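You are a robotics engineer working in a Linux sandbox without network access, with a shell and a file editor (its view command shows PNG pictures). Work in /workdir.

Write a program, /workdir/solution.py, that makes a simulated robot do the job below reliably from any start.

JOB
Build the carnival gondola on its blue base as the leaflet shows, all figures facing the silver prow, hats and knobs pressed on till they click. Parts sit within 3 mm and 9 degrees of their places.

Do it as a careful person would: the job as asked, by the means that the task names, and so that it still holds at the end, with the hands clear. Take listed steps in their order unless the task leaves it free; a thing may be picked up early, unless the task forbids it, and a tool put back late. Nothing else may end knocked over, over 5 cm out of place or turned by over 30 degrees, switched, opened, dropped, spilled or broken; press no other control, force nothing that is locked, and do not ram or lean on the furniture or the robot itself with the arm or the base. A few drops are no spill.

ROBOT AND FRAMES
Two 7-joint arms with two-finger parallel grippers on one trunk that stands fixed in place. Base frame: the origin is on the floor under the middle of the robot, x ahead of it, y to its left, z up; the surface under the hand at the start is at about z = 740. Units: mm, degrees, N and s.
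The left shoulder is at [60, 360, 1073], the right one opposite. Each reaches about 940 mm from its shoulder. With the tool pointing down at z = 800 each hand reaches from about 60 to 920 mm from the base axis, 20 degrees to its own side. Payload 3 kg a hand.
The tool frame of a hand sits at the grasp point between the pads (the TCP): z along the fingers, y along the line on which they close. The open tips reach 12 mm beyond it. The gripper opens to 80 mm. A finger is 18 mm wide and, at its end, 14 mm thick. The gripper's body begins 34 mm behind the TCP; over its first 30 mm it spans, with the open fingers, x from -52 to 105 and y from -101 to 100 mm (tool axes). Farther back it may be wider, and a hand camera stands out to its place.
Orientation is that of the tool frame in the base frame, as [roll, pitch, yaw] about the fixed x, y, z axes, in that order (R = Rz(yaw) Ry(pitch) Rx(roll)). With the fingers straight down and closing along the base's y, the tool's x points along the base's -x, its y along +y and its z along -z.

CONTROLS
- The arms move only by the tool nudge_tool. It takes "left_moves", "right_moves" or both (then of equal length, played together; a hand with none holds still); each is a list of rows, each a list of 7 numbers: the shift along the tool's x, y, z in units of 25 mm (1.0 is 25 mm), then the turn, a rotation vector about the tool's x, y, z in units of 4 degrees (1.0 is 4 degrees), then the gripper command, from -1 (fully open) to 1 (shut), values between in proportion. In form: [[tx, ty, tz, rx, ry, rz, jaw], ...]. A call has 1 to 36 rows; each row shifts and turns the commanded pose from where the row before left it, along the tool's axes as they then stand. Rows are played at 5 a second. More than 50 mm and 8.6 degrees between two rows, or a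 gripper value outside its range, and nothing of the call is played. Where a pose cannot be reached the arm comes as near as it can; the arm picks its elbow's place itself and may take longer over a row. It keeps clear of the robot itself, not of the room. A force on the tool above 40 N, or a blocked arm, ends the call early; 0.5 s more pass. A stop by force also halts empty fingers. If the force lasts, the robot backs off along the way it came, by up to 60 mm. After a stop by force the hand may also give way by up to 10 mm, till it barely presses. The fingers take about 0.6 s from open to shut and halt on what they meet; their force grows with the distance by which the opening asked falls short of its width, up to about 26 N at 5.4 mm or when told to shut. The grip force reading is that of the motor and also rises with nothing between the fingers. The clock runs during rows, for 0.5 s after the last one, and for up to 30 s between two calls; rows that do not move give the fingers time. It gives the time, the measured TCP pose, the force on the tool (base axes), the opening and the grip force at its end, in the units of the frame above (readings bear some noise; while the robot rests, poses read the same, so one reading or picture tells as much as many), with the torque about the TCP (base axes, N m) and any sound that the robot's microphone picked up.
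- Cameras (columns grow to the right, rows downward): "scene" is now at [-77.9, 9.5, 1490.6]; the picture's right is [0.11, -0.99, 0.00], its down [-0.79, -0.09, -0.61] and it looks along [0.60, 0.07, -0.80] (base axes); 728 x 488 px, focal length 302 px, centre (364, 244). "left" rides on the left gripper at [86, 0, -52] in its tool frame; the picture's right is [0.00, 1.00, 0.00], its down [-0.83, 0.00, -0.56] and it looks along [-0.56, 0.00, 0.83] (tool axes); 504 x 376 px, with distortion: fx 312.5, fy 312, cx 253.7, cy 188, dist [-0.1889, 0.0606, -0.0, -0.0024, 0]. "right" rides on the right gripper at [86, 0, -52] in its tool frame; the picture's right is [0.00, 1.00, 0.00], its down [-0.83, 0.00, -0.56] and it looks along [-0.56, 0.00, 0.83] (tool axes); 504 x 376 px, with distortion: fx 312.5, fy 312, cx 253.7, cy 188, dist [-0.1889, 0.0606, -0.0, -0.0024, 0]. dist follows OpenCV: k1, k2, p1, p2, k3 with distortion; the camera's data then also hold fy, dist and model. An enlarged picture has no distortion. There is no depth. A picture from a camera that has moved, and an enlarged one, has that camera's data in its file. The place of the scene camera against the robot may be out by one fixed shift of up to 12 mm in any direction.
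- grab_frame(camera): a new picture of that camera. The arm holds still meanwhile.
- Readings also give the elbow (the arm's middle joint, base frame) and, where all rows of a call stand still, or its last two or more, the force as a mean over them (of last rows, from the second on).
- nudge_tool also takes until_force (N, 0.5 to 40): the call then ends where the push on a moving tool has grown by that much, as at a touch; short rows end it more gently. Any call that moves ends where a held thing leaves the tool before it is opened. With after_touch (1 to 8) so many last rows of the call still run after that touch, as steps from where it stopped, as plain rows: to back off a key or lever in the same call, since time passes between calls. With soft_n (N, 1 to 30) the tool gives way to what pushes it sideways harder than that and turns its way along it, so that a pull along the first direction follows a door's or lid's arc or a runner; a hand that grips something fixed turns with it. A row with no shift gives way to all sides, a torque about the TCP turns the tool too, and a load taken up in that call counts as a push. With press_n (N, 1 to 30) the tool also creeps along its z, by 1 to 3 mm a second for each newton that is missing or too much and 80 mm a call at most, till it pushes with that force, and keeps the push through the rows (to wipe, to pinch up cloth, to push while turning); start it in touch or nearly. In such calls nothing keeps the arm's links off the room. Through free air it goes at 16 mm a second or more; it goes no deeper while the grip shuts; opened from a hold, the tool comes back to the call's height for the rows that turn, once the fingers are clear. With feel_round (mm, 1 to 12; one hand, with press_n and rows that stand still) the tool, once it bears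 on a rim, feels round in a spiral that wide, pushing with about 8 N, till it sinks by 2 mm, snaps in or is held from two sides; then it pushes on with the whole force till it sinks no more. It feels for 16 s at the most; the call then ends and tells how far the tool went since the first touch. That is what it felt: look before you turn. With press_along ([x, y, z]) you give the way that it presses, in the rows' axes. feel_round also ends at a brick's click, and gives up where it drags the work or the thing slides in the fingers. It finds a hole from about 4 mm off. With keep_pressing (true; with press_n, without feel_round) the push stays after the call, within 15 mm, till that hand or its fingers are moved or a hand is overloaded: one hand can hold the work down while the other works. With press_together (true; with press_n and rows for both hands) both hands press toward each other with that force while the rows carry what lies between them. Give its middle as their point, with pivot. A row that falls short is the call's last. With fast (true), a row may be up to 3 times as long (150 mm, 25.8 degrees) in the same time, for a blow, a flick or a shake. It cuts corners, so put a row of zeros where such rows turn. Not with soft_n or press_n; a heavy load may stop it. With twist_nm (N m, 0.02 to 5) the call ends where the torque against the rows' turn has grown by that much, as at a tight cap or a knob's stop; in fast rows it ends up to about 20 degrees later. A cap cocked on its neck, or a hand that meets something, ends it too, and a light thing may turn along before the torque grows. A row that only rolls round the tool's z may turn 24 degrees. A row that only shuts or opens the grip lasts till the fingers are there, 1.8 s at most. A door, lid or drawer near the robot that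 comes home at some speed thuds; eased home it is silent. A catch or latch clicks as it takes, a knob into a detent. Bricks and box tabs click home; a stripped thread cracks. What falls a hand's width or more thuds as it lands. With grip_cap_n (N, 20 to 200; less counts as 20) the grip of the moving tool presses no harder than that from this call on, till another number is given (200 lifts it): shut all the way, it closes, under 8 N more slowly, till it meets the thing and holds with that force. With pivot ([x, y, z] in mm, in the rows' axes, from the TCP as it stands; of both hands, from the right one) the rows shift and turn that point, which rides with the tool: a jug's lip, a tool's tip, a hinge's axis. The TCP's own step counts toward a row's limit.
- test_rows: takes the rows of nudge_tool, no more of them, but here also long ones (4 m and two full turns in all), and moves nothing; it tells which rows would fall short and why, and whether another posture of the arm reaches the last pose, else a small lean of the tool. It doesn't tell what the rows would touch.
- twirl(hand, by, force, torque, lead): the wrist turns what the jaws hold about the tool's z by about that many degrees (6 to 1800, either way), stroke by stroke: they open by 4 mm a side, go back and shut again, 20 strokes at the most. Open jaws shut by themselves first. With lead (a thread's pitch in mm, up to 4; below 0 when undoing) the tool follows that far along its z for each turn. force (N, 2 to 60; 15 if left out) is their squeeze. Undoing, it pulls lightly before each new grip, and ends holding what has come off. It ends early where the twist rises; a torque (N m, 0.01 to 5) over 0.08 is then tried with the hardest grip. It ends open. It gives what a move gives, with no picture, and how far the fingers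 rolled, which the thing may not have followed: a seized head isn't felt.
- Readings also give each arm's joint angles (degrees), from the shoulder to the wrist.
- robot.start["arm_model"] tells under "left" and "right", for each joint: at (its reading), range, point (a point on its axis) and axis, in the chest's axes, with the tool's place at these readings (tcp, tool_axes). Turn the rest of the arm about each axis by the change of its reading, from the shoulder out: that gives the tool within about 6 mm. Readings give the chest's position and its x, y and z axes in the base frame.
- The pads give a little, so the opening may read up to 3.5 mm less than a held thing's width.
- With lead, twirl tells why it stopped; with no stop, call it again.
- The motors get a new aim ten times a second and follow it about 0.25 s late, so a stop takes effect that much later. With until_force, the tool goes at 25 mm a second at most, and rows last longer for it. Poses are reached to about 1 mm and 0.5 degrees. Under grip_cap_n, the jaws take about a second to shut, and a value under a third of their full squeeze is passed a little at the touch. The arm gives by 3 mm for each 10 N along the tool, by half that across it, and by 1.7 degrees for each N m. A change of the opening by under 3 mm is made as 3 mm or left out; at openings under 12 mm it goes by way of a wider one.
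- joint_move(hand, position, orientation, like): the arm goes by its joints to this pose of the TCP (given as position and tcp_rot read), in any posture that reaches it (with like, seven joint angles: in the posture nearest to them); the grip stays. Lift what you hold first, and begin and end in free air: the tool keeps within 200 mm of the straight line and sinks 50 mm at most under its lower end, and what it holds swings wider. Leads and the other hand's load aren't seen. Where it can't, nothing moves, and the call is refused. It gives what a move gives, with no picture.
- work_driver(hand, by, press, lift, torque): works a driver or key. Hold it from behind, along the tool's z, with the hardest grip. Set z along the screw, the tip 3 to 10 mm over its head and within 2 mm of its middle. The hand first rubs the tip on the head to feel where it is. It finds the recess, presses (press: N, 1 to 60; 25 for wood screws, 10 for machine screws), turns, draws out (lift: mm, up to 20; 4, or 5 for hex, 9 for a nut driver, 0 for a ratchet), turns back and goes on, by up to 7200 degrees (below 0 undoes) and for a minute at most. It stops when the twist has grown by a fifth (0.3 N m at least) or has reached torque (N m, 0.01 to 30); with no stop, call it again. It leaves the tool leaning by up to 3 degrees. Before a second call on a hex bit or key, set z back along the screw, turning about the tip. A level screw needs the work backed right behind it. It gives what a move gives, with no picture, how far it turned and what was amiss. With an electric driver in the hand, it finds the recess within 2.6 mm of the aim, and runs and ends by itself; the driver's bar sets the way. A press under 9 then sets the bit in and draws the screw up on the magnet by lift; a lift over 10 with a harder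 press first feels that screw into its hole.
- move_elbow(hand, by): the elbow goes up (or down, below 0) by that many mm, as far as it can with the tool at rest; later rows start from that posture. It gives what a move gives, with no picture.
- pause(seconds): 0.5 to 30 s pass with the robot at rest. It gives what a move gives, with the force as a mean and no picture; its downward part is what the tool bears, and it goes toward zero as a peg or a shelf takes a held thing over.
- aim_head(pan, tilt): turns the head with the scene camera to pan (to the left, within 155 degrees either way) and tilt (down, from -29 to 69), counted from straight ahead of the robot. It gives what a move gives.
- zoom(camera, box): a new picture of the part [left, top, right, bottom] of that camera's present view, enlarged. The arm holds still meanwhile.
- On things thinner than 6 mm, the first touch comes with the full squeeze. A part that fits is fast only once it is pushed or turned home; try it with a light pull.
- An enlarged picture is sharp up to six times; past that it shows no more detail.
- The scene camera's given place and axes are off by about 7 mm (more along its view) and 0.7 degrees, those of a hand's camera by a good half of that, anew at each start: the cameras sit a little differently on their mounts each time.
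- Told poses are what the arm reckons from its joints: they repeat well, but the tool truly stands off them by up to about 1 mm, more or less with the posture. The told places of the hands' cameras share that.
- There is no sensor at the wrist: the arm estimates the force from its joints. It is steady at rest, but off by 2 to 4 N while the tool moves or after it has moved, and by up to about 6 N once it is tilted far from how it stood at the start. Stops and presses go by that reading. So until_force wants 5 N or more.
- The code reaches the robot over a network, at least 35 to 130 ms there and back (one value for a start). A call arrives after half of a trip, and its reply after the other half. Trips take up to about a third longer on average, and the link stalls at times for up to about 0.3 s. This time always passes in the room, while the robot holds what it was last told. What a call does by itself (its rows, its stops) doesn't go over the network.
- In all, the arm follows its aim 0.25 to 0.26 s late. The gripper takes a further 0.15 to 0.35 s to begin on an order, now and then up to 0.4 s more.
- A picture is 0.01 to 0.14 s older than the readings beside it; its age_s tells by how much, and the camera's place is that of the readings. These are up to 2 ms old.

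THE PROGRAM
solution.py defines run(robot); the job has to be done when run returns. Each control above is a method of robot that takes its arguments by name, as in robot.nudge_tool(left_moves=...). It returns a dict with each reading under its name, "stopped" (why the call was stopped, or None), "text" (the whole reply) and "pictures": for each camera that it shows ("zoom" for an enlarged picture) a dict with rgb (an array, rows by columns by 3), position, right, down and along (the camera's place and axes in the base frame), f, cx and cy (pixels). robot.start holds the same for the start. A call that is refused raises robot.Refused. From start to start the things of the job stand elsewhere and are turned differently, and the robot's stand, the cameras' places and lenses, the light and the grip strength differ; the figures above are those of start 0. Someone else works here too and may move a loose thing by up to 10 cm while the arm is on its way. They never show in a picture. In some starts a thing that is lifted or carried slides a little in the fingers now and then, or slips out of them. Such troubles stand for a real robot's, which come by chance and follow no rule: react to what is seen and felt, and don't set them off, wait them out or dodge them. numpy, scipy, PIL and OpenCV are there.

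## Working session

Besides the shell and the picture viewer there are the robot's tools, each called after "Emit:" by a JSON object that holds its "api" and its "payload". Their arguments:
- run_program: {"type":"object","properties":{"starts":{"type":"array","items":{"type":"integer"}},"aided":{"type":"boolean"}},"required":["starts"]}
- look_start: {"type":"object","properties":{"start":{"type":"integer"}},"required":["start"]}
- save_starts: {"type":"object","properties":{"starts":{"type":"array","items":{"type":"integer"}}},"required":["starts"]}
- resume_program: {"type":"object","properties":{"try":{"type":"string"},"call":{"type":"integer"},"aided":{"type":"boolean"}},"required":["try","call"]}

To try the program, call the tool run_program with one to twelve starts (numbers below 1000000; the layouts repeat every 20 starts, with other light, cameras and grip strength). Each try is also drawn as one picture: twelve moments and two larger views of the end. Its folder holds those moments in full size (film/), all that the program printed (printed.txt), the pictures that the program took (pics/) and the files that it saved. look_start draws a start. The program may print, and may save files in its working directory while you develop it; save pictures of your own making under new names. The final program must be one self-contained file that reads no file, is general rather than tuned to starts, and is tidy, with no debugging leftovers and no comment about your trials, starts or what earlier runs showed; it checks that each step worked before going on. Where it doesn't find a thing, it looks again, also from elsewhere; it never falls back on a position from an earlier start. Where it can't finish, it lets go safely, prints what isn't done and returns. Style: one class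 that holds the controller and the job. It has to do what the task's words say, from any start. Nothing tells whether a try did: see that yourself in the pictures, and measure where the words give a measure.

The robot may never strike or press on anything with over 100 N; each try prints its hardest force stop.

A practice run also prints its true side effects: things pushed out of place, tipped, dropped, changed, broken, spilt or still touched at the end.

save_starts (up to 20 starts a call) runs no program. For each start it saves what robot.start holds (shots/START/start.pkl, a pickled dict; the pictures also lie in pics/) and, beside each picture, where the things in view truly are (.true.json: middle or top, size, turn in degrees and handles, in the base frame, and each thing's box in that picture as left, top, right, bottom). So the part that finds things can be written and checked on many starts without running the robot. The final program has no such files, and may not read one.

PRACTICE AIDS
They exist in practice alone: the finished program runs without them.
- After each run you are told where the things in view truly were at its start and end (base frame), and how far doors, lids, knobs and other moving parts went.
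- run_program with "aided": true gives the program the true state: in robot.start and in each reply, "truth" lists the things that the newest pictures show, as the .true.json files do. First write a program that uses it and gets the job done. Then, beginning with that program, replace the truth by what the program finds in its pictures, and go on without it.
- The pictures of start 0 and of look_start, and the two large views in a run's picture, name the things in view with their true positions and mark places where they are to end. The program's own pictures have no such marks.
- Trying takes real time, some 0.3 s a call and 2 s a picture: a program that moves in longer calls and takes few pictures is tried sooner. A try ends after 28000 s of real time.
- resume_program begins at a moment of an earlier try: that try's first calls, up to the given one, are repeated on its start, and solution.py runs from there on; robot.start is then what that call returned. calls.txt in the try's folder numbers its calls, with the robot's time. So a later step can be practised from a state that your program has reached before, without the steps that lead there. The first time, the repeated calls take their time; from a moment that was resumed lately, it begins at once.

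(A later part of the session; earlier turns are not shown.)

```bash
cd /workdir && sed -n 1,520p src/6_job.py
```

```text
# --------------------------------------------------------------------------------------------- job

# Ways to open the fingers round a part: the cost, the spare width, and the room left round fingers and palm.
OPENINGS = (0, 20, 7, 12), (0.3, 13, 4, 12), (0.8, 26, 2, 7), (1, 8, 2, 4), (2.5, 4, 1, 4)
APART = 150  # how far from a part the hands begin and end when they pass it on


class GondolaBuilder:
    """Drives the arms and cameras, keeps track of the parts, and builds the gondola."""

    def __init__(self, robot):
        self.robot, self.reading = robot, robot.start
        pictures = robot.start["pictures"]
        chest = frame(np.transpose(robot.start["chest axes"]), robot.start["chest position"])
        self.hands = [Record(name=name, arm=make_arm(robot.start["arm_model"][name], chest), lens=pictures[name],
                             mount=MOUNT, jaw=80.0, load=None, hold=None, tried=[]) for name in ("left", "right")]
        for hand, other in zip(self.hands, self.hands[::-1]):
            hand.aim, hand.other, hand.side = self.tool(hand), other, np.sign(hand.arm.points[0, 1])
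        self.head = Record(name="scene", lens=pictures["scene"], camera=told_camera(pictures["scene"]))
        self.table = TABLE
        self.settled, self.current, self.last_seen, self.random = True, None, None, np.random.default_rng(0)
        self.parts = kit()
        self.base, self.board, self.leaflet, self.surroundings = (
            Record(name=name, mesh=mesh(shell, 20), pose=None, done=False)
            for name, shell in (("base", base_shell()), ("board", board_shell()), ("leaflet", leaflet_shell()),
                                ("surroundings", surroundings_shell())))
        named = {thing.name: thing for thing in [self.base, *self.parts]}
        for part in self.parts:
            part.parent = named[part.parent]

    # readings

    def tool(self, hand):
        rotation = Rotation.from_euler("xyz", self.reading[hand.name + "_tcp_rot"], degrees=True)
        return frame(rotation.as_matrix(), self.reading[hand.name + "_position"])

    def joints(self, hand):
        return np.radians(self.reading[hand.name + "_joint angles"])

    def width(self, hand):
        return self.reading[hand.name + "_width"]

    def gripper(self, *hands):
        """The bodies of the two fingers and of the palm of each hand."""
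        bodies = []
        for hand in hands:
            shapes = [(FINGER, pose) for pose in finger_poses(self.width(hand))] + [(PALM, np.eye(4))]
            bodies += [Record(name=(hand.name, k), mesh=shape, pose=self.tool(hand) @ pose)
                       for k, (shape, pose) in enumerate(shapes)]
        return bodies

    def riders(self, carrier):
        """The parts that have been put on a thing, and those on them."""
        children = [part for part in self.parts if part.parent is carrier and part.done]
        return children + [rider for child in children for rider in self.riders(child)]

    def place_riders(self, carrier):
        for rider in self.riders(carrier):
            rider.pose = rider.parent.pose @ rider.seat

    def things(self, *left_out):
        """All that is known to stand on the table."""
        carried = [thing for hand in self.hands if hand.load for thing in (hand.load, *self.riders(hand.load))]
        names = [thing.name for thing in (*left_out, *carried)]
        return [thing for thing in (self.base, self.board, self.leaflet, *self.parts)
                if thing.pose is not None and thing.name not in names]

    def obstacles(self, *left_out):
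        """The relief that the arms keep above on their ways."""
        known = [] if self.surroundings.pose is None else [self.surroundings]
        return relief(self.things(*left_out) + known, 20, self.table + 52)

    # moves

    def note(self, reading):
        self.reading, self.settled = reading, False
        if self.current and any(sound in reading["text"] for sound in ("snap", "click")):
            self.current.clicked = True
        for hand in self.hands:
            part = hand.load
            if part:
                part.pose = self.tool(hand) @ hand.hold
                self.place_riders(part)
                if self.width(hand) < 1.5:
                    hand.load = None
                    self.forget(part)
                    raise RuntimeError(f"the {part.name} slipped out of the fingers")

    def forget(self, part):
        if self.last_seen is None:
            self.last_seen = middle_of(part)
        part.pose, part.measured = None, False

    def glide(self, hand, *legs, **options):
        """Moves the tool along straight legs, each a goal and the mm for a row. Tells whether it got there."""
        poses = [hand.aim]
        for goal, mm in legs:
            poses += line(poses[-1], goal, mm, min(mm, 6))
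        for first in range(0, len(poses) - 1, 36):
            stretch = poses[first:first + 37]
            rows = [[*(inv(a) @ b)[:3, 3] / 25, *np.degrees(turn_between(a, b)) / 4, 1 - hand.jaw / 40]
                    for a, b in zip(stretch, stretch[1:])]
            self.reading = self.robot.nudge_tool(**{hand.name + "_moves": np.array(rows).tolist()}, **options)
            stopped = self.reading["stopped"]
            hand.aim = self.tool(hand) if stopped else stretch[-1]
            self.note(self.reading)
            if stopped:
                return False
        return True

    def set_jaw(self, hand, width):
        if hand.jaw != min(width, 80.0):
            hand.jaw = min(width, 80.0)
            self.glide(hand, (hand.aim, 1), (hand.aim, 1))

    def route(self, hand, goal):
        """The lowest clear way to a place over the goal: its poses, their postures and how it crowds the other arm."""
        arm, start, heights = hand.arm, hand.aim, self.obstacles()
        points = np.vstack([PALM_PROBES[::5], finger_probes(self.width(hand))[::8]])
        if hand.load:
            points = np.vstack([points, apply(hand.hold, hand.load.mesh.skin[:500])])
        (end,), (awkward,) = postures(arm, [goal])
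        if np.isinf(awkward):
            return None
        for most in (headroom(arm, start, self.joints(hand)), np.inf):
            level, limits = min(start[2, 3], goal[2, 3]), (most, headroom(arm, goal, end))
            while level < self.table + 500:
                ends = np.array([shift(z=np.clip(level - pose[2, 3], 0, limit)) @ pose
                                 for pose, limit in zip((start, goal), limits)])
                poses, joints, passed = crossing(arm, ends, [self.joints(hand), end], level, 120 if hand.load else 320)
                short = 18 + np.max([sunk(heights, forward(arm, passed)[0], points), arm_sunk(heights, arm, passed)])
                if short <= 0:
                    room = arm_gaps(arm, passed, hand.other.arm, self.joints(hand.other))
                    crowded = max(min(room[0] - 5, 10) - room.min(), 0)
                    return Record(poses=poses, joints=joints, goal=goal, crowded=crowded)
                level += max(short, 10)
        return None

    def swing(self, hand, pose, joints):
        """Moves the arm to a pose by its joints, or in a straight line if the robot finds no way for that."""
        angles = Rotation.from_matrix(pose[:3, :3]).as_euler("xyz", degrees=True)
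        try:
            self.reading = self.robot.joint_move(hand=hand.name, position=pose[:3, 3].tolist(),
                                                 orientation=angles.tolist(), like=np.degrees(joints).tolist())
        except self.robot.Refused:
            self.glide(hand, (pose, 20))
        else:
            hand.aim = self.tool(hand) if self.reading["stopped"] else pose
            self.note(self.reading)
        if self.reading["stopped"] or gap(self.tool(hand), pose)[0] > 12:
            raise RuntimeError(self.reading["stopped"] or "the arm fell short")

    def follow(self, hand, route):
        """Takes the hand up as far as needed, across by its joints, and down to the goal."""
        if not route:
            raise RuntimeError("no clear way")
        if route.poses[0][2, 3] > hand.aim[2, 3] + 1:
            self.glide(hand, (route.poses[0], 15 if hand.load else 30))
        for pose, joints in zip(route.poses[1:], route.joints[1:]):
            self.swing(hand, pose, joints)
        if hand.aim[2, 3] > route.goal[2, 3] + 0.1 and not self.glide(hand, (route.goal, 12)):
            raise RuntimeError(self.reading["stopped"])

    def travel(self, hand, goal):
        route = self.route(hand, goal)
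        if route and route.crowded and not hand.other.load:
            self.park(hand.other)
            route = self.route(hand, goal)
        self.follow(hand, route)

    def resting_place(self, hand):
        return shift(240, 660 * hand.side, self.table + 340) @ DOWN

    def park(self, hand):
        """Takes a hand aside. If the other one is in its way and can get out better, that one goes first."""
        if gap(hand.aim, self.resting_place(hand))[0] < 5:
            return
        route = self.route(hand, self.resting_place(hand))
        if route and route.crowded and not hand.other.load:
            other_route = self.route(hand.other, self.resting_place(hand.other))
            if other_route and other_route.crowded < route.crowded:
                self.follow(hand.other, other_route)
        self.follow(hand, route)

    # pictures

    def camera(self, eye):
        return eye.camera if eye is self.head else self.tool(eye) @ eye.mount

    def lens_pixels(self, eye, points):
        """Where points are in the plain picture of a camera."""
        local = apply(inv(self.camera(eye)), points)
        flat = np.clip(local[:, :2] / np.maximum(local[:, 2:], 1), -1.3, 1.3)
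        k1, k2 = eye.lens.get("dist", (0, 0))[:2]
        square = (flat ** 2).sum(1, keepdims=True)
        return flat * (1 + k1 * square + k2 * square ** 2) * eye.lens["f"] + [eye.lens["cx"], eye.lens["cy"]]

    def picture(self, eye, points, enlarged=1.0):
        """A view of the points by the head or a hand, joined from several pictures if one is not enlarged enough."""
        if not self.settled:
            self.note(self.robot.pause(seconds=0.6))
            self.settled = True
        size = np.array(eye.lens["rgb"].shape[1::-1])
        pixels = self.lens_pixels(eye, points).clip(0, size)
        low, high = pixels.min(0), pixels.max(0)
        box = np.ceil(size * np.clip(((high - low + 4) / size).max(), 1 / 6, 1 / enlarged))
        counts = np.where(enlarged > 1, 1 + np.ceil((high - low - box).clip(0) / (0.9 * box)), 1).astype(int)
        tiles = []
        for cell in np.ndindex(*counts):
            corner = (low + high - box) / 2 + 0.9 * box * (cell - (counts - 1) / 2)
            corner = corner.round().clip(0, size - box)
            reply = self.robot.zoom(camera=eye.name, box=np.r_[corner, corner + box].astype(int).tolist())
            tiles.append(reply["pictures"]["zoom"])
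        f = tiles[0]["f"]
        starts = np.array([[-tile["cx"] * f / tile["f"], -tile["cy"] * f / tile["f"]] for tile in tiles])
        whole = np.max([start + size * f / tile["f"] for start, tile in zip(starts, tiles)], 0) - starts.min(0)
        rgb = np.zeros((*whole.round().astype(int)[::-1], 3), np.uint8)
        for start, tile in zip(starts - starts.min(0), tiles):
            factor = f / tile["f"]
            cv2.warpAffine(np.asarray(tile["rgb"], np.uint8), np.c_[factor * np.eye(2), start + (factor - 1) / 2],
                           rgb.shape[1::-1], rgb, borderMode=cv2.BORDER_TRANSPARENT)
        grippers = {hand.name: self.gripper(hand) for hand in self.hands}
        scene = [self.base, self.board, self.leaflet, *self.parts, *grippers["left"], *grippers["right"]]
        return make_view(rgb, self.camera(eye), f, -starts.min(0) - 0.5, scene, eye=eye, grippers=grippers)

    def viewpoints(self, hand, target, rises, distances):
        """Clear poses from which the hand's camera looks down on the target at these angles, with their costs."""
        sight = hand.mount @ turn(x=-8)
        backs = [shift(*-apply(sight, [0, 0, distance])) for distance in distances]
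        poses = np.array([shift(*target) @ turn(z=way) @ DOWN @ turn(y=rise - 48) @ back
                          for way in range(0, 360, 15) for rise in rises for back in backs])
        joints, costs = postures(hand.arm, poses)
        heights = self.obstacles()
        costs[np.maximum(sunk(heights, poses, np.r_[PALM_PROBES[::5], finger_probes(80)[::8]]),
                         arm_sunk(heights, hand.arm, joints)) > -22] = np.inf
        room = arm_gaps(hand.arm, joints, hand.other.arm, self.joints(hand.other))
        costs[room < 25] += np.inf if hand.other.load else 1.0
        costs += 0.1 * np.abs(joints - self.joints(hand)).max(1)
        return [(cost + repeats(hand, pose), pose) for cost, pose in zip(costs, poses) if np.isfinite(cost)]

    def take_stand(self, hands, target, rises, distances, drawback):
        """Takes one of the hands to where its camera has the least drawback, and returns that hand."""
        stands = [(cost + drawback((pose @ hand.mount)[:3, 3]), hand, pose)
                  for hand in hands for cost, pose in self.viewpoints(hand, target, rises, distances)]
        for _, hand, pose in sorted(stands, key=lambda stand: stand[0])[:25]:
            route = self.route(hand, pose)
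            if route and not (route.crowded and hand.other.load):
                hand.tried.append(pose)
                self.travel(hand, pose)
                self.set_jaw(hand, 80)
                return hand
        raise RuntimeError("no place to look from")

    # getting ready

    def calibrate(self, hand):
        """Finds where the camera sits on the hand from pictures of the fingers."""
        def finger_views(width, groups, margin):
            self.set_jaw(hand, width)
            fingers = self.gripper(hand)
            return [self.picture(hand, np.vstack([around(fingers[k], margin) for k in group])) for group in groups]

        def adjust(views, slack, reaches):
            fit(views, [], [(views, slack)], lambda view: view.grippers[hand.name][:2], reaches)
            hand.mount = inv(self.tool(hand)) @ views[0].camera

        view, = finger_views(30, [(0, 1)], 14)
        shell = sum((placed(pose, finger_shell()) for pose in finger_poses(self.width(hand))), [])
        view.scene, tool, axes = [], self.tool(hand), view.camera[:3, :3]
        poses = [shift(*depth * axes[:, 2]) @ tool for depth in range(-18, 19, 3)]
        _, pose = seek([view], Record(name="fingers", mesh=mesh(shell)), poses, grid(0.7, 18, 18, 0) @ axes.T, 1.5)[0]
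        view.camera = tool @ inv(pose) @ view.camera
        adjust([view], leeway(3, 0.2), (2, 1.5, 1, 0.6, 0.4))
        views = finger_views(4, [(0, 1)], 1) + finger_views(42, [(0,), (1,)], 1) + finger_views(80, [(0,), (1,)], 1)
        adjust(views, leeway(2, 0.5), (1, 0.7, 0.5, 0.3, 0.2, 0.15, 0.15))
        return np.mean([max(edge_match(view, finger) for finger in view.grippers[hand.name][:2]) for view in views])

    def find_base(self):
        """Finds the base with the head, if need be with the arms out of the way and the head turned."""
        for pan in (0, 30, -30, None):
            view = self.picture(self.head, [[x, y, self.table] for x in (250, 1000) for y in (-450, 450)])
            pose = blue_slab(view)
            if pose is not None:
                break
            if pan is None:
                raise RuntimeError("the base is not to be seen")
            for hand in self.hands:
                self.park(hand)
            self.note(self.robot.aim_head(pan=pan, tilt=52))
            self.head.camera = told_camera(self.robot.grab_frame(camera="scene")["pictures"]["scene"])
        both = Record(name="base", mesh=BASE_ON_BOARD)
        sight = unit(pose[:3, 3] - view.camera[:3, 3])
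        poses = [shift(*depth * sight) @ pose @ turn(z=way + more)
                 for depth in range(-40, 41, 10) for way in (0, 180) for more in range(-3, 4)]
        guesses = [body_at(both, pose) for _, pose in seek([view], both, poses, grid(3, 24, 24, 0), 0.3)[:3]]
        for guess in guesses:
            fit([view], [(guess, leeway(10, [1, 1, 3]))], reaches=np.geomspace(8, 2, 8))
        view.base = max(guesses, key=lambda guess: edge_match(view, guess)).pose
        self.set_base(view.base)
        return view

    def set_base(self, pose):
        level = shift(*pose[:3, 3]) @ turn(z=np.degrees(np.arctan2(pose[1, 0], pose[0, 0])))
        self.base.pose = self.board.pose = self.surroundings.pose = level

    def view_base(self, hand):
        """Calibrates the camera of a hand over the base and returns its view of it."""
        self.park(hand.other)
        for x, y in ((-20, 90), (-110, 60), (-70, 180)):
            place = self.base.pose[:3, 3] + [x, hand.side * y, 260]
            self.travel(hand, shift(*place) @ turn(z=-90 * hand.side) @ DOWN @ turn(y=30))
            hand.mount = MOUNT
            match = self.calibrate(hand)
            print("calib", match)  #D
            if match > 0.4:
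                return self.picture(hand, around(self.base, 20))
        raise RuntimeError(f"the {hand.name} camera does not show the fingers as it should")

    def measure_base(self, views):
        guess = Record(name="base", mesh=BASE_ON_BOARD, pose=self.base.pose)
        for view in views:
            view.scene = view.grippers[view.eye.name] + self.parts
        poses = [shift(z=z) @ guess.pose @ turn(z=way) for z in range(-24, 25, 8) for way in (-1.5, 0, 1.5)]
        _, guess.pose = seek(views, guess, poses, grid(2, 30, 30, 4), 0.5)[0]
        stands = [([view], STAND) for view in views]
        fit(views, [(guess, leeway(5, [0.02, 0.02, 1]))], stands, reaches=np.geomspace(6, 1, 10))
        print("   base", pv(guess.pose), np.array([edge_match(view, guess) for view in views]))  #D
        if min(edge_match(view, guess) for view in views) < 0.35:
            raise RuntimeError("the base is not clearly to be seen")
        return guess.pose

    def get_ready(self):
        """Measures the base with both hands, and by it where the head's camera stands."""
        overview = self.find_base()
        self.set_base(self.measure_base([self.view_base(hand) for hand in self.hands]))
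        self.table = self.base.pose[2, 3] - 26.8
        overview.camera = self.base.pose @ inv(overview.base) @ overview.camera
        fit([overview], [], [([overview], leeway(12, 1))], lambda view: [self.base, self.board], np.geomspace(8, 2, 6))
        self.head.camera, self.base.done = overview.camera, True

    # finding the parts

    def find_leaflet(self):
        corners = [(x, y, z) for x in (-350, 350) for y, z in ((120, -27), (420, 260))]
        view = self.picture(self.head, apply(self.base.pose, corners))
        poses = [self.base.pose @ shift(0, 200, -27) @ turn(z=way) for way in range(60, 121, 2)]
        offsets = grid(3, 200, 100, 0) @ self.base.pose[:3, :3].T
        _, self.leaflet.pose = seek([view], self.leaflet, poses, offsets, 0.25)[0]
        fit([view], [(self.leaflet, leeway([8, 8, 0.1], [0.02, 0.02, 2]))], reaches=np.geomspace(10, 2, 6))

    def ground(self, part):
        return relief([thing for thing in self.things(part) if thing.name in ("board", "base", "hull")], 0, self.table)

    def free_areas(self, view):
        """The pixels of a view that show nothing known: first on the table, then in the hull."""
        x, y, _ = apply(inv(self.base.pose), on_level(view, 4 * np.indices(view.size // 4).T, self.table + 15)).T
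        table = cv2.resize(np.uint8((x > -580) & (x < 440) & (y > -290) & (y < 330)).T, view.rgb.shape[1::-1])
        hulls = [thing for thing in self.things() if thing.name == "hull"]
        others = self.things(self.base, self.board, *hulls) + self.gripper(*self.hands)
        known = silhouette(view, *others) | (paint_map(view.rgb, "water") > 0.5)
        for body in [self.board, *hulls]:
            known[tuple(outline(view, body, 20000)[1].round().astype(int).T[::-1])] = 1
        known, hull = (cv2.dilate(mask, np.ones((5, 5))) for mask in (known, silhouette(view, *hulls)))
        return table > (known | hull), hull > known

    def candidates(self, view, part):
        """Likenesses and poses of what could be the part in a view, the likeliest places first."""
        eye, view = view.eye, shrunk(view, on_level(view, view.size / 2, self.table), 600, 1.4)
        places = [self.base.pose @ shift(*HOLDERS[part.name], -12)] if part.name in HOLDERS else []
        if part.parent.done and part.views:
            places.append(part.parent.pose @ part.seat)
        for pose in places:
            yield from fitted([view], part, seek([view], part, [pose], grid(1, 5, 5, 0), density_for(part)), 1)
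        for free in self.free_areas(view):
            for place in sightings(view, part, free, self.ground(part)):
                reach = 8 + 1.4 * part.mesh.radius
                close = view if eye is self.head else self.picture(eye, place + circle(reach, 0))
                yield resting_at(close, part, place, self.ground(part), eye is not self.head)

    def spot(self, view, parts):
        """Looks all over a view for those of the parts whose places are not known, the large ones first."""
        for part in sorted(parts, key=lambda part: -part.mesh.radius):
            if part.pose is None:
                found = [(FAINTLY - 0.06 * (view.eye is self.head), None)]
                for score, pose in self.candidates(view, part):
                    if all(np.linalg.norm(apply(pose, part.mesh.middle) - miss) > 15 for _, miss, _, _ in part.misses):
                        found.append((score, pose))
                    if found[-1][0] > (CLEARLY + FAIRLY) / 2:
                        break
                print("   spot", part.name, np.array([score for score, _ in found[1:]]))  #D
                part.pose = best(found)[1]

    def blocked(self, eye, points, *left_out):
        """The share of the points that things on the table or a loaded hand hide from the eye."""
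        loaded = [hand for hand in self.hands if hand.load]
        if any(behind_arm(hand.arm, self.joints(hand), eye, points.mean(0)) for hand in loaded):
            return 1.0
        return hidden(eye, points, self.things(*left_out) + self.gripper(*loaded)).mean()

    def mistaken(self, part, pose):
        """Whether what was taken for a part in this pose is a piece of another, which is at least as large."""
        others = [other for other in self.parts if other.name not in ("hull", "seat", part.name, part.parent.name)
                  and (other.measured or other.done) and other.mesh.radius >= part.mesh.radius]
        return any(encloses(other, apply(pose, part.mesh.middle)) for other in others)

    def inspect(self, parts):
        """Measures parts from two or three sides with the cameras on the hands."""
        def drawback(part, eye):
            middle = middle_of(part)
            points = apply(part.pose, part.mesh.skin[part.mesh.skin[:, 2] > part.depth][:32]) + circle(5, 3, sides=32)
            sameness = sum(max(0, 1 - angle(eye - middle, view.camera[:3, 3] - middle) / 50) for view in part.views)
            return 5 * self.blocked(eye, points, part) + 4 * sameness + 8 * max(0, 0.4 - broadside(part, eye))

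        def unusual(sight):
            return ((angle(sight, UP) - 37) / 22) ** 4 + (np.linalg.norm(sight) - 280) / 50

        def in_sight(hand, part):
            eye, pixels = self.camera(hand)[:3, 3], self.lens_pixels(hand, around(part, 12))
            return (np.linalg.norm(middle_of(part) - eye) < 380 and drawback(part, eye) < 1
                    and np.all((pixels > 0) & (pixels < np.array(hand.lens["rgb"].shape[1::-1]) * [1, 0.68])))

        for part in parts:
            part.views = []
        for part in sorted(parts, key=lambda part: -part.mesh.radius):
            for count in (2, 3):
                while len(part.views) < count:
                    hand = self.take_stand(self.hands, middle_of(part), (30, 45, 62, 78), (280, 380),
                                           lambda eye: drawback(part, eye) + unusual(eye - middle_of(part)))
                    for other in parts:
                        if other is part or (len(other.views) < 2 and in_sight(hand, other)):
                            other.views.append(self.picture(hand, around(other, 14), 1.8))
                score, pose = recognise(part.views, part, 20, self.ground(part))
                print("   inspect", part.name, count, round(score, 2), pv(pose), "mistaken" * self.mistaken(part, pose))  #D
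                score *= not self.mistaken(part, pose)
                if score > CLEARLY:
                    break
            if score > FAIRLY:
                part.pose, part.measured = pose, True
            else:
                part.misses.append((score, middle_of(part), pose, part.views))
                self.forget(part)
        for part in self.parts:
            if part.measured and not part.done and self.mistaken(part, part.pose):
                self.forget(part)

    def overviews(self):
        """Views of the table: twice that of the head, then from the hands, beginning where a part was last seen."""
        for hand in self.hands:
            self.park(hand)
        if self.leaflet.pose is None:
            self.find_leaflet()
        corners = [(x, y, z) for x in (-540, 440) for y, z in ((-280, -27), (230, 20))]
        yield from 2 * [self.picture(self.head, apply(self.base.pose, corners), 4.5)]
        spots = apply(self.base.pose, [(x, y, -16) for x in (-360, -140, 80, 300) for y in (-140, 60)])
        first = spots[0] if self.last_seen is None else np.r_[self.last_seen[:2], spots[0, 2]]
        for target in sorted([first, first, *spots], key=lambda spot: np.linalg.norm(spot - first)):
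            sight = [*self.random.normal(0, 0.3, 2), 1]
            hand = self.take_stand(self.hands, target, (65, 80), (340,), lambda eye: angle(eye - target, sight) / 10)
            yield self.picture(hand, target + oblong(280, 280, 0), 1.8)

    def locate(self, parts):
        """Measures the parts, searching the table for those that are not where they were thought to be.

        If the search shows a part nowhere clearly, it is taken to be where it was seen best."""
        for part in parts:
            part.misses = []
        overviews = self.overviews()
        while True:
            self.inspect([part for part in parts if part.pose is not None and not part.measured])
            lost = [part for part in parts if not part.measured]
            view = lost and next(overviews, None)
            if not view:
                break
            self.spot(view, lost)
        for part in lost:
            part.searches += 1
            if not part.misses or best(part.misses)[0] < FAINTLY:
                raise RuntimeError(f"the {part.name} is not to be seen")
            _, _, part.pose, part.views = best(part.misses)
            part.measured = True
        self.last_seen = None

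    # choosing a grip

    def reliefs(self, *left_out):
        things = self.things(*left_out) + [self.surroundings]
        return {margin: relief(things, margin, self.table) for margin in (1, 2, 4, 7, 12, 20)}

    def room(self, tool, grip, reliefs, inner=None):
        """The cost, the tool's pose and the opening with which a hand has room for a grip, or None.

        With inner, the reliefs without the part that is to be gripped, the tool may be set higher."""
        slack = grip.slack if inner else 0
        least = max(0, 1 + sunk((inner or reliefs)[1], [tool], finger_probes(grip.width + 3))[0])
        for cramp, spare, margin, palm_margin in OPENINGS if least <= slack else ():
            rise = max(least, 1 + sunk(reliefs[margin], [tool], finger_probes(grip.width + spare))[0],
                       palm_margin / 2 + 2 + sunk(reliefs[palm_margin], [tool], PALM_PROBES)[0])
            if rise <= slack and grip.width + spare <= 80:
                return Record(cost=cramp + rise / 10, tool=shift(z=rise) @ tool, opening=grip.width + spare)
        return None

    def effort(self, hand, tools, reliefs):
        """How awkward it is for an arm to come down to each pose of the tool and to lift from it.

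        Infinite where it cannot, or has failed twice."""
        above, coming = postures(hand.arm, shift(z=30) @ tools)
        joints, awkward = postures(hand.arm, tools, above)
        _, lifted = postures(hand.arm, shift(z=85) @ tools, above)
        tries = np.array([repeats(hand, tool) for tool in tools])
        barred = np.isinf(coming + lifted) | (tries > 1) | (arm_sunk(reliefs[20], hand.arm, joints) > -12)
        return np.where(barred, np.inf, awkward + tries + [slant(tool) for tool in tools])

    def plan(self, part, goals, holds):
        """The best way for one hand to take a part to one of the goals with one of the holds, or None."""
        carry = goals[0] @ inv(part.pose)
        holds = [(tool, grip) for tool, grip in holds if handy(tool, 25) and handy(carry @ tool, 12)]
        if not holds:
            return None
        outer, inner = self.reliefs(), self.reliefs(part)
        picks = [(effort + grip.cost + 3 * abs(tool[2, 1]), slant(carry @ tool), hand, tool, grip)
```

```bash
cd /workdir && sed -n 520,1019p src/6_job.py
```

```text
        picks = [(effort + grip.cost + 3 * abs(tool[2, 1]), slant(carry @ tool), hand, tool, grip)
                 for hand in self.hands
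                 for effort, (tool, grip) in zip(self.effort(hand, [tool for tool, _ in holds], outer), holds)]
        chosen = Record(cost=30)
        for cost, least, hand, tool, grip in sorted(picks, key=lambda pick: pick[0] + pick[1]):
            start = cost + least < chosen.cost - 0.15 and self.room(tool, grip, outer, inner)
            if not start or cost + least + start.cost > chosen.cost - 0.15:
                continue
            hold = inv(start.tool) @ part.pose
            tools = goals @ inv(hold)
            costs = cost + start.cost + self.effort(hand, tools, inner)
            for k in np.argsort(costs):
                end = costs[k] < chosen.cost - 0.1 and self.room(tools[k], grip, inner)
                if end and costs[k] + end.cost < chosen.cost:
                    chosen = Record(cost=costs[k] + end.cost, hand=hand, hold=hold, grip=grip,
                                    opening=start.opening, release=end.opening, goal=goals[k])
        return chosen if chosen.cost < 30 else None

    def plan_direct(self, part):
        return self.plan(part, self.goals(part), fitting_holds(part))

    def free_places(self, part):
        """Places on the board with room round them, the roomiest first."""
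        top = self.base.pose[2, 3] - 16
        heights = relief(self.things(part), 0, self.table)
        room = cv2.distanceTransform(np.uint8(heights < top + 1), cv2.DIST_L2, 3)
        places = apply(self.base.pose, grid(20, 340, 100, 0) + [0, -90, -16])
        remoteness = np.linalg.norm(places - [560, 0, top], axis=1)
        worth = np.minimum(height_at(room, places) - part.mesh.radius, 110) - remoteness / 10
        chosen = []
        for place in places[np.argsort(-worth)]:
            if len(chosen) < 2 and all(np.linalg.norm(place - other) > 200 for other in chosen):
                chosen.append(place)
        return chosen

    def set_aside(self, part, pose):
        """Poses in which a part, tilted as in this pose, just touches the board at free places."""
        turned = frame(pose[:3, :3]) @ shift(*-part.mesh.middle)
        height = 0.7 - apply(turned, part.mesh.corners)[:, 2].min()
        return np.array([shift(*place + height * UP) @ turn(z=way) @ turned
                         for place in self.free_places(part) for way in range(0, 360, 30)])

    def plan_upright(self, part):
        """A way to stand a part on its foot at a free place."""
        return part.name not in HOLDERS and self.plan(part, self.set_aside(part, np.eye(4)), fitting_holds(part))

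    def plan_haul(self, part):
        """A way to lay a part at a free place, turned so that it can be gripped better."""
        options = []
        for pose in self.set_aside(part, part.pose):
            laid = Record(**{**vars(part), "pose": pose})
            onward = self.plan_direct(laid) or self.plan_upright(laid)
            if onward:
                options.append((onward.cost, pose[None]))
        holds = hauling_holds(part)
        plans = (self.plan(part, goals, holds) for _, goals in sorted(options, key=lambda option: option[0]))
        return next(filter(None, plans), None)

    def plan_clear(self, part):
        """A way to get a part away from what is round it."""
        return self.plan(part, self.set_aside(part, part.pose), hauling_holds(part, range(-60, 61, 10)))

    def approaches(self, hand, part, holds, outer, inner):
        """Plans for those of the holds on a part that a hand can take."""
        efforts = self.effort(hand, [tool for tool, _ in holds], outer) if holds else []
        for effort, (tool, grip) in zip(efforts, holds):
            room = effort < 4 and self.room(tool, grip, outer, inner)
            if room:
                yield Record(cost=effort + grip.cost + room.cost, hand=hand, hold=inv(room.tool) @ part.pose, grip=grip,
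                             opening=room.opening, release=room.opening, goal=part.pose)

    def meeting(self, lifting, seating, heights):
        """The easiest pose of a part before the base in which both hands can hold it, or None."""
        place = shift(self.base.pose[0, 3] - 90, 0, self.table + 200)
        poses = place @ ATTITUDES @ lifting.hold
        sides = [(poses @ inv(plan.hold))[:, 1:3, 2] * [plan.hand.side, 1] for plan in (lifting, seating)]
        poses = poses[np.all(np.hstack(sides) < 0.2, axis=1)]
        costs, joints = 0, []
        for plan in (lifting, seating):
            tools = poses @ inv(plan.hold)
            posture, awkward = postures(plan.hand.arm, tools)
            low = np.maximum(sunk(heights, tools, PALM_PROBES[::5]), arm_sunk(heights, plan.hand.arm, posture)) > -20
            costs += np.where(low, np.inf, awkward + postures(plan.hand.arm, tools @ shift(z=-APART), posture)[1])
            joints += [plan.hand.arm, posture]
        room = arm_gaps(*joints, with_hands=False)
        costs += np.where(room < 10, np.inf, 20 / room.clip(1))
        return poses[costs.argmin()] if costs.min() < 8 else None

    def plan_handover(self, part):
        """A way to lift a part as it lies and to pass it to the other hand, which can then seat it."""
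        outer, inner = self.reliefs(), self.reliefs(part)
        seated = [Record(**{**vars(part), "pose": goal}) for goal in self.goals(part)[::1 + part.symmetry // 5]]
        holds, pairs = hauling_holds(part), []
        for hand in self.hands:
            seatings = [plan for end in seated
                        for plan in self.approaches(hand.other, end, fitting_holds(end), inner, inner)]
            pairs += itertools.product(self.approaches(hand, part, holds, outer, inner), seatings)
        options, heights = [], self.obstacles(part)
        for lifting, seating in sorted(pairs, key=lambda pair: pair[0].cost + pair[1].cost):
            if len(options) < 25 and fingers_apart(lifting, seating):
                room = hands_gap(lifting, seating)
                if room > 3:
                    options.append((lifting.cost + seating.cost + 15 / min(room, 16), lifting, seating))
        for _, lifting, seating in sorted(options, key=lambda option: option[0]):
            lifting.goal, lifting.onward = self.meeting(lifting, seating, heights), seating
            if lifting.goal is not None:
                return lifting
        return None

    # handling

    def goals(self, part):
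        return np.array(spins(part, part.parent.pose @ part.seat))

    def withdraw(self, hand, way, *legs):
        """Takes the hand one way, to distances from where it is, each with the mm for a row."""
        if not self.glide(hand, *((shift(*distance * way) @ hand.aim, mm) for distance, mm in legs)):
            raise RuntimeError(self.reading["stopped"])

    def grasp(self, part, plan, way, distance):
        """Brings the fingers round a part from a distance that way, and shuts them."""
        hand = plan.hand
        feel = 2.5 * (plan.grip.slack < 2)
        tool = shift(*-feel * way) @ part.pose @ inv(plan.hold)
        legs = (distance - 8, 4), (4 + feel, 4), (0, 1.2)
        if not self.glide(hand, *((shift(*left * way) @ tool, mm) for left, mm in legs), until_force=9):
            if gap(hand.aim, tool)[0] > 3 + feel:
                self.withdraw(hand, way, (distance, 4))
                raise RuntimeError(f"the fingers met something beside the {part.name}")
            self.withdraw(hand, way, (0.6, 1))
        opening = hand.jaw
        self.set_jaw(hand, 0)
        print("   grip", self.width(hand), plan.grip.width, pv(inv(tool) @ self.tool(hand)))  #D
        pushed_aside = abs((inv(tool) @ self.tool(hand))[1, 3]) > 3
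        if pushed_aside or not 0.55 * plan.grip.width < self.width(hand) < plan.grip.width + 2.5:
            self.set_jaw(hand, opening)
            self.withdraw(hand, way, (distance, 4))
            raise RuntimeError(f"the fingers missed the {part.name}")
        hand.load, hand.hold, part.clicked = part, inv(self.tool(hand)) @ part.pose, False

    def pick(self, part, plan):
        hand, tool = plan.hand, part.pose @ inv(plan.hold)
        height = max(apply(part.pose, part.mesh.corners)[:, 2].max() + 22 - tool[2, 3], 30)
        part.measured = False
        hand.tried.append(tool)
        self.set_jaw(hand, plan.opening)
        self.travel(hand, shift(z=height) @ tool)
        view, guess = self.picture(hand, around(part, 5)), body_at(part, part.pose)
        fit([view, *part.views], [(guess, leeway([2, 2, 0.4], 2))], [([old], STAND) for old in part.views],
            reaches=np.geomspace(2.5, 0.25, 8))
        print("   pregrasp", round(likeness([view], part, guess.pose), 2), middle_of(guess) - middle_of(part))  #D
        SHOW([view], [guess], "pre")  #D
        if likeness([view], part, guess.pose) < FAINTLY:
            raise RuntimeError(f"the {part.name} is not where it was")
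        part.pose = nearest_spin(part, guess.pose, part.pose)
        self.grasp(part, plan, UP, height)
        self.withdraw(hand, UP, (18, 3), (height + 10, 10))

    def hand_over(self, part, lifting):
        """Passes a held part to the other hand and seats it with that."""
        giver, taker, seating = lifting.hand, lifting.hand.other, lifting.onward
        tool = lifting.goal @ inv(seating.hold)
        self.park(taker)
        self.set_jaw(taker, seating.grip.width + SPARE)
        self.travel(giver, lifting.goal @ inv(giver.hold))
        self.travel(taker, tool @ shift(z=-APART))
        try:
            self.glide(taker, (tool @ shift(z=-70), 12), (tool @ shift(z=-40), 5))
            if self.size_up([giver, taker], part, 9) < FAINTLY:
                raise RuntimeError(f"the {part.name} does not sit in the fingers as it should")
            giver.hold = inv(self.tool(giver)) @ inv(taker.drift) @ part.pose
            part.pose = self.tool(giver) @ giver.hold
            self.grasp(part, seating, -(part.pose @ inv(seating.hold))[:3, 2], 40)
            self.release(giver, lifting.grip.width + SPARE, -giver.aim[:3, 2])
            self.withdraw(giver, -giver.aim[:3, 2], (APART - 30, 15))
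        finally:
            self.withdraw(taker, -taker.aim[:3, 2], (60 if taker.load else APART - 40, 12))
        self.park(giver)
        self.insert(part, seating)

    def watch(self, hand, part, goal):
        """Takes the other hand to where it sees a held part and its seat from another side. Returns the eyes."""
        mouth = apply(goal, part.depth * UP)
        foot = part.mesh.skin[part.mesh.skin[:, 2] < 30][:30]
        points = np.vstack([apply(shift(z=part.depth + 8) @ goal, foot), apply(part.pose, foot), mouth + circle(6, 2)])

        def drawback(eye):
            aside = (1 - (unit((eye - mouth)[:2]) @ hand.aim[:2, 1]) ** 2) ** 2
            return (5 * self.blocked(eye, points) + 3 * aside + 8 * max(0, 0.4 - broadside(part, eye))
                    + np.linalg.norm(eye - mouth) / 250)

        rises, distances = (16, 23, 31, 40), (240, 310, 380, 450)
        try:
            return [hand, self.take_stand([hand.other], mouth + 10 * UP, rises, distances, drawback)]
        except (RuntimeError, self.robot.Refused):
            print("   no observer", repr(__import__("sys").exc_info()[1]))  #D
            if not hand.load:
                raise
            return [hand]

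    def size_up(self, eyes, part, slack, *parents):
        """Measures a part at the first hand's fingers, and its parent in the same pictures. Returns its likeness."""
        hand, tool, before = eyes[0], self.tool(eyes[0]), part.pose
        fingers = self.gripper(hand)[:2]
        joint = np.vstack([apply(part.pose, circle(14, part.depth)),
                           *(apply(parent.pose @ part.seat, circle(14, part.depth - 12)) for parent in parents)])
        whole = np.r_[joint, around(part, 6 + part.mesh.radius / 8), apply(tool, oblong(24, self.width(hand) + 30, 0))]
        regions = [whole, joint] if parents and 27 < part.mesh.radius < 100 else [whole]
        shots = [[self.picture(eye, region, 1.0 if eye is hand else 1.5) for region in regions] for eye in eyes]
        views, stands = sum(shots, []), [(group, leeway(1.5, 0.15)) for group in shots[1:]]
        if stands:
            fit(shots[1], [], stands, lambda view: [*fingers, *parents], np.geomspace(3, 0.8, 4))
        wide, density = [group[0] for group in shots], 1.5 * density_for(part)
        poses = [tool @ turn(y=swing) @ inv(tool) @ before for swing in np.linspace(-3, 3, 13) * slack]
        ranked = seek(wide, part, poses, grid(1 / density, slack, 2, slack) @ tool[:3, :3].T, density)
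        _, pose = best(fitted(wide, part, ranked, 2) + fitted(wide, part, [(0, before)], 1))
        part.pose = nearest_spin(part, pose, before)
        sway = leeway(2, 3 if part.clicks else [0.25, 0.25, 0.6])
        loose = [(part, leeway(2, 3))] + [(parent, sway) for parent in parents]
        fit(views, loose, stands, lambda view: fingers, np.geomspace(2.5, 0.2, 9))
        eyes[-1].drift = views[-1].camera @ inv(self.camera(eyes[-1]))
        if hand.load:
            hand.hold = inv(tool) @ part.pose
        print("   size_up %.2f" % likeness(wide, part, part.pose), np.array([[edge_match(v, b) for v in views] for b in (part, *parents)]).ravel(), "moved", pv(inv(before) @ part.pose), "drift", apply(eyes[-1].drift, tool[:3, 3]) - tool[:3, 3],  #D
              *(x for parent in parents for x in ("rel", pv(inv(nearest_spin(part, parent.pose @ part.seat, part.pose)) @ part.pose), "par", pv(inv(part.parent.pose @ part.seat) @ parent.pose @ part.seat))))  #D
        SHOW(views, [part, *parents] + fingers, "%.2f" % likeness(wide, part, part.pose))  #D
        if stands and any(max(edge_match(view, parent) for view in views) < 0.35 for parent in parents):
            part.parent.done, part.parent.measured = part.parent is self.base, False
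            raise RuntimeError(f"the {part.parent.name} is not where it was")
        return likeness(wide, part, part.pose)

    def insert(self, part, plan):
        """Lowers a held part onto its seat under both cameras, lets go, and looks whether it sits there."""
        hand, parent = plan.hand, body_at(part.parent, part.parent.pose)

        def above(height):
            goal = nearest_spin(part, parent.pose @ part.seat, plan.goal)
            return goal @ shift(z=height) @ inv(hand.hold)

        def still_to_go():
            return (inv(parent.pose @ part.seat) @ part.pose)[2, 3]

        self.travel(hand, above(part.depth + 20))
        for _ in range(4):
            eyes = self.watch(hand, part, plan.goal)
            if self.size_up(eyes, part, 9, parent) < FAINTLY:
                raise RuntimeError(f"the {part.name} does not sit in the fingers as it should")
            self.glide(hand, (above(part.depth + 14), 3), (above(part.depth + 7), 2), until_force=10)
            self.size_up(eyes, part, 4, parent)
            parent.pose = BIAS(_) @ parent.pose  #D
            self.glide(hand, (above(part.depth + 3), 1), (above(-0.5), 1), until_force=9)
            print("   in", round(still_to_go(), 2), pv(inv(above(0)) @ self.tool(hand)), self.reading[hand.name + "_wrist_force"])  #D
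            if still_to_go() < 3.2:
                break
            self.glide(hand, (above(part.depth + 16), 3))
            parent.pose = part.parent.pose
        else:
            raise RuntimeError(f"the {part.name} does not go in")
        self.release(hand, plan.release, UP)
        part.pose = nearest_spin(part, parent.pose @ part.seat, part.pose)
        part.seated = self.size_up(eyes, part, 4, parent) > FAIRLY and is_seated(part, parent)
        print("   DONE" if part.seated else "   NOT DONE", part.name, "%.2f %.1f" % offset_from(part, part.pose, parent.pose @ part.seat), "t", self.reading["t"])  #D

    def press(self, part):
        """Presses on top of a part with a fingertip, harder each time, till it clicks."""
        top, reliefs = apply(part.pose, part.mesh.corners[:, 2].max() * UP), self.reliefs(part, part.parent)
        tools = [shift(*top) @ turn(z=way) @ DOWN @ shift(0, -5.5, -12) for way in range(0, 360, 15)]
        cramp = (8 + sunk(reliefs[7], tools, np.r_[PALM_PROBES, finger_probes(0)])).clip(0)
        options = [(-cost - sum(gap(hand.aim, tool)) / 100, hand, tool)
                   for hand in self.hands for cost, tool in zip(cramp + self.effort(hand, tools, reliefs), tools)]
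        _, hand, tool = best(options)
        part.measured = False
        self.travel(hand, shift(z=18) @ tool)
        self.set_jaw(hand, 0)
        self.glide(hand, (shift(z=4) @ tool, 3), (shift(z=-0.5) @ tool, 1), until_force=8)
        print("   touch", hand.name, pv(inv(tool) @ self.tool(hand)), self.reading[hand.name + "_wrist_force"])  #D
        for force in (12, 19, 25, 30):
            x, y, z = (inv(self.tool(hand)) @ tool)[:3, 3]
            if not part.clicked and z > -4:
                rows = [[x / 125, y / 125, 0, 0, 0, 0, 1]] * 5
                self.note(self.robot.nudge_tool(**{hand.name + "_moves": rows}, press_n=force))
                print("   press", force, part.clicked, pv(inv(tool) @ self.tool(hand)), self.reading[hand.name + "_wrist_force"])  #D
        hand.aim = self.tool(hand)
        self.withdraw(hand, UP, (4, 1), (28, 6))

    def release(self, hand, opening, way):
        hand.load = None
        self.set_jaw(hand, opening)
        self.withdraw(hand, way, (10, 2.5), (28, 6))

    def set_down(self, part, plan):
        hand, tool = plan.hand, plan.goal @ inv(plan.hand.hold)
        self.travel(hand, shift(z=25) @ tool)
        self.glide(hand, (shift(z=6) @ tool, 3), (shift(z=-2) @ tool, 1), until_force=6)
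        self.release(hand, plan.release, UP)
        part.measured = False

    def let_go(self, hand):
        """Sets down what the hand holds at a free place."""
        part = hand.load
        if part:
            goals = np.vstack([self.set_aside(part, pose) for pose in (part.pose, DOWN @ hand.hold)])
            reliefs, opening = self.reliefs(), min(round(self.width(hand)) + SPARE, 80)
            rises = (4 + sunk(reliefs[7], goals @ inv(hand.hold), np.r_[PALM_PROBES, finger_probes(opening)])).clip(0)
            goals[:, 2, 3] += rises
            costs = self.effort(hand, goals @ inv(hand.hold), reliefs) + rises / 5
            self.set_down(part, Record(hand=hand, goal=goals[costs.argmin()], release=opening))

    def choose(self, part):
        """The plan and the action for the next move of a part. It may change roles with one that is just like it."""
        twins = [other for other in self.parts if other.measured and not other.done and alike(other.mesh, part.mesh)]
        for planner, action in ((self.plan_direct, self.insert), (self.plan_upright, self.set_down),
                                (self.plan_haul, self.set_down), (self.plan_handover, self.hand_over),
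                                (self.plan_clear, self.set_down)):
            for twin in twins:
                part.pose, part.views, twin.pose, twin.views = twin.pose, twin.views, part.pose, part.views
                plan = planner(part)
                if plan:
                    print("PLAN", part.name, planner.__name__[5:], plan.hand.name, round(plan.cost, 2), plan.opening, plan.release, "tilts",  #D
                          [round(angle((pose @ inv(plan.hold))[:3, 2], -UP)) for pose in (part.pose, plan.goal)], "call", self.robot.n)  #D
                    return plan, action
        part.measured = False
        raise RuntimeError(f"there is no way to grip the {part.name}")

    def add(self, part):
        """Takes a part to its seat, or to where it can be gripped for that."""
        for hand in self.hands:
            self.let_go(hand)
        self.current = part
        self.locate([part])
        self.place_riders(part)
        part.seated = is_seated(part, part.parent)
        if not part.seated:
            plan, action = self.choose(part)
            self.pick(part, plan)
            action(part, plan)
        if part.seated and part.clicks and not part.clicked:
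            self.press(part)
        part.done = part.seated and (part.clicked or not part.clicks)

    def side_views(self, points, enlarged):
        """Views of points on the base from over its two near corners."""
        middle = apply(self.base.pose, [0, 20, 65])
        for side in (-1, 1):
            sight = self.base.pose[:3, :3] @ [0.45 * side, -1, 1]
            hand = self.take_stand(self.hands, middle, (35, 45, 55), (360,), lambda eye: angle(eye - middle, sight) / 5)
            yield self.picture(hand, points, enlarged)

    def check_base(self):
        """Looks whether the base has been pushed. If so, all that stands on its board has gone along."""
        for hand in self.hands:
            self.let_go(hand)
        before, pose = self.base.pose, self.measure_base(list(self.side_views(around(self.base, 20), 1.0)))
        pose[2, 3] = before[2, 3]
        if np.any(np.greater(gap(before, pose), (2.5, 0.8))):
            carried = [part for part in self.parts
                       if part.pose is not None and height_at(self.ground(part), middle_of(part)) > self.table + 5]
            self.set_base(pose)
            for part in carried:
                part.pose, part.measured = self.base.pose @ inv(before) @ part.pose, False
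            print("   BASE MOVED", gap(before, pose))  #D

    def review(self):
        """Looks the gondola over from two sides. A part that is not to be seen on it no longer counts as done."""
        views = list(self.side_views(apply(self.base.pose, np.r_[oblong(320, 110, 0), oblong(320, 110, 115)]), 2.5))
        for part in reversed(self.parts):
            if part.done and not any(other.done for other in self.parts if other.parent is part):
                rankings = [seek([view], part, [part.pose], grid(1, 4, 4, 1), density_for(part)) for view in views]
                scores = [best(fitted([view], part, ranked, 1))[0] for view, ranked in zip(views, rankings)]
                print("   review", part.name, np.array(scores))  #D
                part.done, part.measured = max(scores) > FAIRLY, False
        SHOW(views, [part for part in self.parts if part.done] + [self.base])  #D

    def attempt(self, step, *arguments):
        """Takes a step and tells whether it went without trouble."""
        try:
            step(*arguments)
        except (RuntimeError, self.robot.Refused) as trouble:
            print("Trouble:", trouble)
            return False
        return True

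    def add_all(self):
        """Adds the parts in their order, with several tries for each, and goes back to any that has come off."""
        tries = dict.fromkeys([part.name for part in self.parts], 8)
        while True:
            due = [part for part in self.parts
                   if part.parent.done and not part.done and part.searches < 3 and tries[part.name]]
            if not due:
                break
            if due[0] is not self.current:
                for hand in self.hands:
                    hand.tried = []
            tries[due[0].name] -= 1
            if not self.attempt(self.add, due[0]):
                self.attempt(self.check_base)
        self.current = None
        for hand in self.hands:
            self.attempt(self.let_go, hand)

    def build(self):
        for _ in range(3):
            if not self.base.done:
                self.attempt(self.get_ready)
        if self.base.done:
            self.attempt(self.locate, self.parts)
            self.add_all()
            self.attempt(self.review)
            self.add_all()
        for hand in self.hands:
            self.attempt(self.park, hand)
        missing = [part.name for part in self.parts if not part.done]
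        print("Not in place: " + ", ".join(missing) if missing else "The gondola is built.")


def is_seated(part, parent):
    """Whether a part is on its seat. Hats and knobs may sway a little with what they sit on."""
    mouth = shift(z=part.depth)
    found, wanted = part.pose @ mouth, nearest_spin(part, parent.pose @ part.seat, part.pose) @ mouth
    sway, lean = (7, 9) if part.clicks else (2.7, 6)
    return np.linalg.norm((found - wanted)[:3, 3] / [sway, sway, 2.7]) < 1 and gap(found, wanted)[1] < lean


def alike(one, other):
    return np.array_equal(one.corners, other.corners) and np.array_equal(one.paints, other.paints)


def repeats(hand, tool):
    """How often a hand has been in about this pose for the present part. A retry should differ."""
    return sum(np.all(np.less(gap(tool, earlier), (25, 20))) for earlier in hand.tried)


def handy(tool, roll):
    """Whether a tool points down well enough and closes level to within so many degrees."""
    return tool[2, 2] < -np.cos(np.radians(68)) and abs(tool[2, 1]) < np.sin(np.radians(roll))


def slant(tool):
    return (angle(tool[:3, 2], -UP) / 40) ** 2


def fitting_holds(part):
    """Poses of the tool, each with its grip, with which a part can be put on its seat."""
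    up = part.pose[2, :3]
    level = np.degrees(np.arctan2(up[1], up[0])) * (abs(up[2]) < 0.996)
    return [(part.pose @ shift(*grip.point) @ turn(z=way) @ DOWN @ turn(y=lean) @ shift(z=-2.6), grip)
            for grip in part.grips for way in grip.ways or level + np.arange(0, 360, 15)
            for lean in np.arange(-grip.lean, grip.lean + 1, 7.5)]


def hauling_holds(part, leans=(0, -20, 20, -40, 40)):
    """Poses of the tool, each with its grip, that take a part from above however it lies; if need be, over a brim."""
    cloud, weight = apply(part.pose, probes(part.mesh, 1.5)), apply(part.pose, part.mesh.skin.mean(0))
    over_brim = cloud[cloud[:, 2] > cloud[:, 2].min() + 2]
    return pinches(part, cloud, weight, leans) or pinches(part, over_brim, weight, leans)


def pinches(part, cloud, weight, leans):
    """Holds on the widest places of a cloud of points, near its weight."""
    holds = []
    for way in range(0, 180, 10):
        axes = shift(*weight) @ turn(z=way)
        points = apply(inv(axes), cloud)
        for x in grid(6, min(0.7 * part.mesh.radius, 50), 0, 0)[:, 0]:
            between = points[np.abs(points[:, 0] - x) < 8]
            if len(between) < 20:
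                continue
            (_, low, bottom), (_, high, top) = between.min(0), between.max(0)
            one, other = (between[np.abs(between[:, 1] - y) < 0.6][:, ::2] for y in (low, high))
            skew = np.linalg.norm(one[:, None] - other, axis=2).min() / (high - low)
            tip = max(min(one[:, 1].mean(), other[:, 1].mean()) - 9, bottom + 1, top - 38)
            slack = min(one[:, 1].max(), other[:, 1].max()) - 2 - tip
            askance = max(abs(one[:, 0].mean() - x), abs(other[:, 0].mean() - x))
            pointed = 10 / (2 + min(np.ptp(one[:, 0]), np.ptp(other[:, 0])))
            if skew < 0.5 and slack > 0:
                pinch = grip(None, round(high - low), None, 0, slack, 8 * skew + abs(x) / 30 + askance / 6 + pointed)
                holds += [(axes @ shift(x, (low + high) / 2, tip) @ turn(z=flip) @ on_tips(lean), pinch)
                          for flip in (0, 180) for lean in leans]
    return holds


@functools.lru_cache
def on_tips(lean):
    """The pose of a leaning tool whose fingertips stand at the origin."""
    tool = DOWN @ turn(y=lean)
    corners = apply(tool, FINGER.corners)
    lowest = corners[:, 2].min()
    return shift(-corners[corners[:, 2] < lowest + 2, 0].mean(), 0, -lowest) @ tool


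def nearest_spin(part, pose, other):
    """Of the poses in which a part looks the same, the one that is least turned from another."""
    between = pose[:3, :3].T @ other[:3, :3]
    way = np.degrees(np.arctan2(between[1, 0] - between[0, 1], between[0, 0] + between[1, 1]))
    step = 360 / part.symmetry
    return pose @ turn(z=way if part.symmetry == ROUND else step * round(way / step))


def run(robot):
    GondolaBuilder(robot).build()
```

```bash
cd /workdir && grep -n "patch_pose" solution.py; head -30 solution.py; grep -n "open(\|import \|#D\|SHOW\|BIAS\|pv(" solution.py; cp solution.py dev/final_031.py; df -h /workdir | tail -1
```

```text
1145:        if getattr(body, "patch_pose", None) is not body.pose:
1147:            body.patch_pose, body.patches = body.pose, {0: bare}
"""Builds the carnival gondola with two arms.

Every part has a mesh. Parts are found, and measured in the fingers and over their seats, by fitting
these meshes to the edges in the pictures. Poses are 4 x 4 matrices, lengths are in mm. A part's frame
has its origin at the middle of its foot, z up and x toward the prow.
"""
import copy
import functools
import itertools
from types import SimpleNamespace as Record

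import cv2
import numpy as np
from scipy.linalg import block_diag
from scipy.spatial import ConvexHull, KDTree
from scipy.spatial.transform import Rotation

# ---------------------------------------------------------------------------------------- geometry

UP = np.array([0.0, 0.0, 1.0])


def unit(v):
    v = np.asarray(v, float)
    return v / np.maximum(np.linalg.norm(v, axis=-1, keepdims=True), 1e-12)


def frame(rotation=np.eye(3), origin=(0, 0, 0)):
    pose = np.eye(4)
    pose[:3, :3], pose[:3, 3] = rotation, origin
7:import copy
8:import functools
9:import itertools
10:from types import SimpleNamespace as Record
12:import cv2
13:import numpy as np
14:from scipy.linalg import block_diag
15:from scipy.spatial import ConvexHull, KDTree
16:from scipy.spatial.transform import Rotation
/dev/vda        252G   12G   70G  14% /
```

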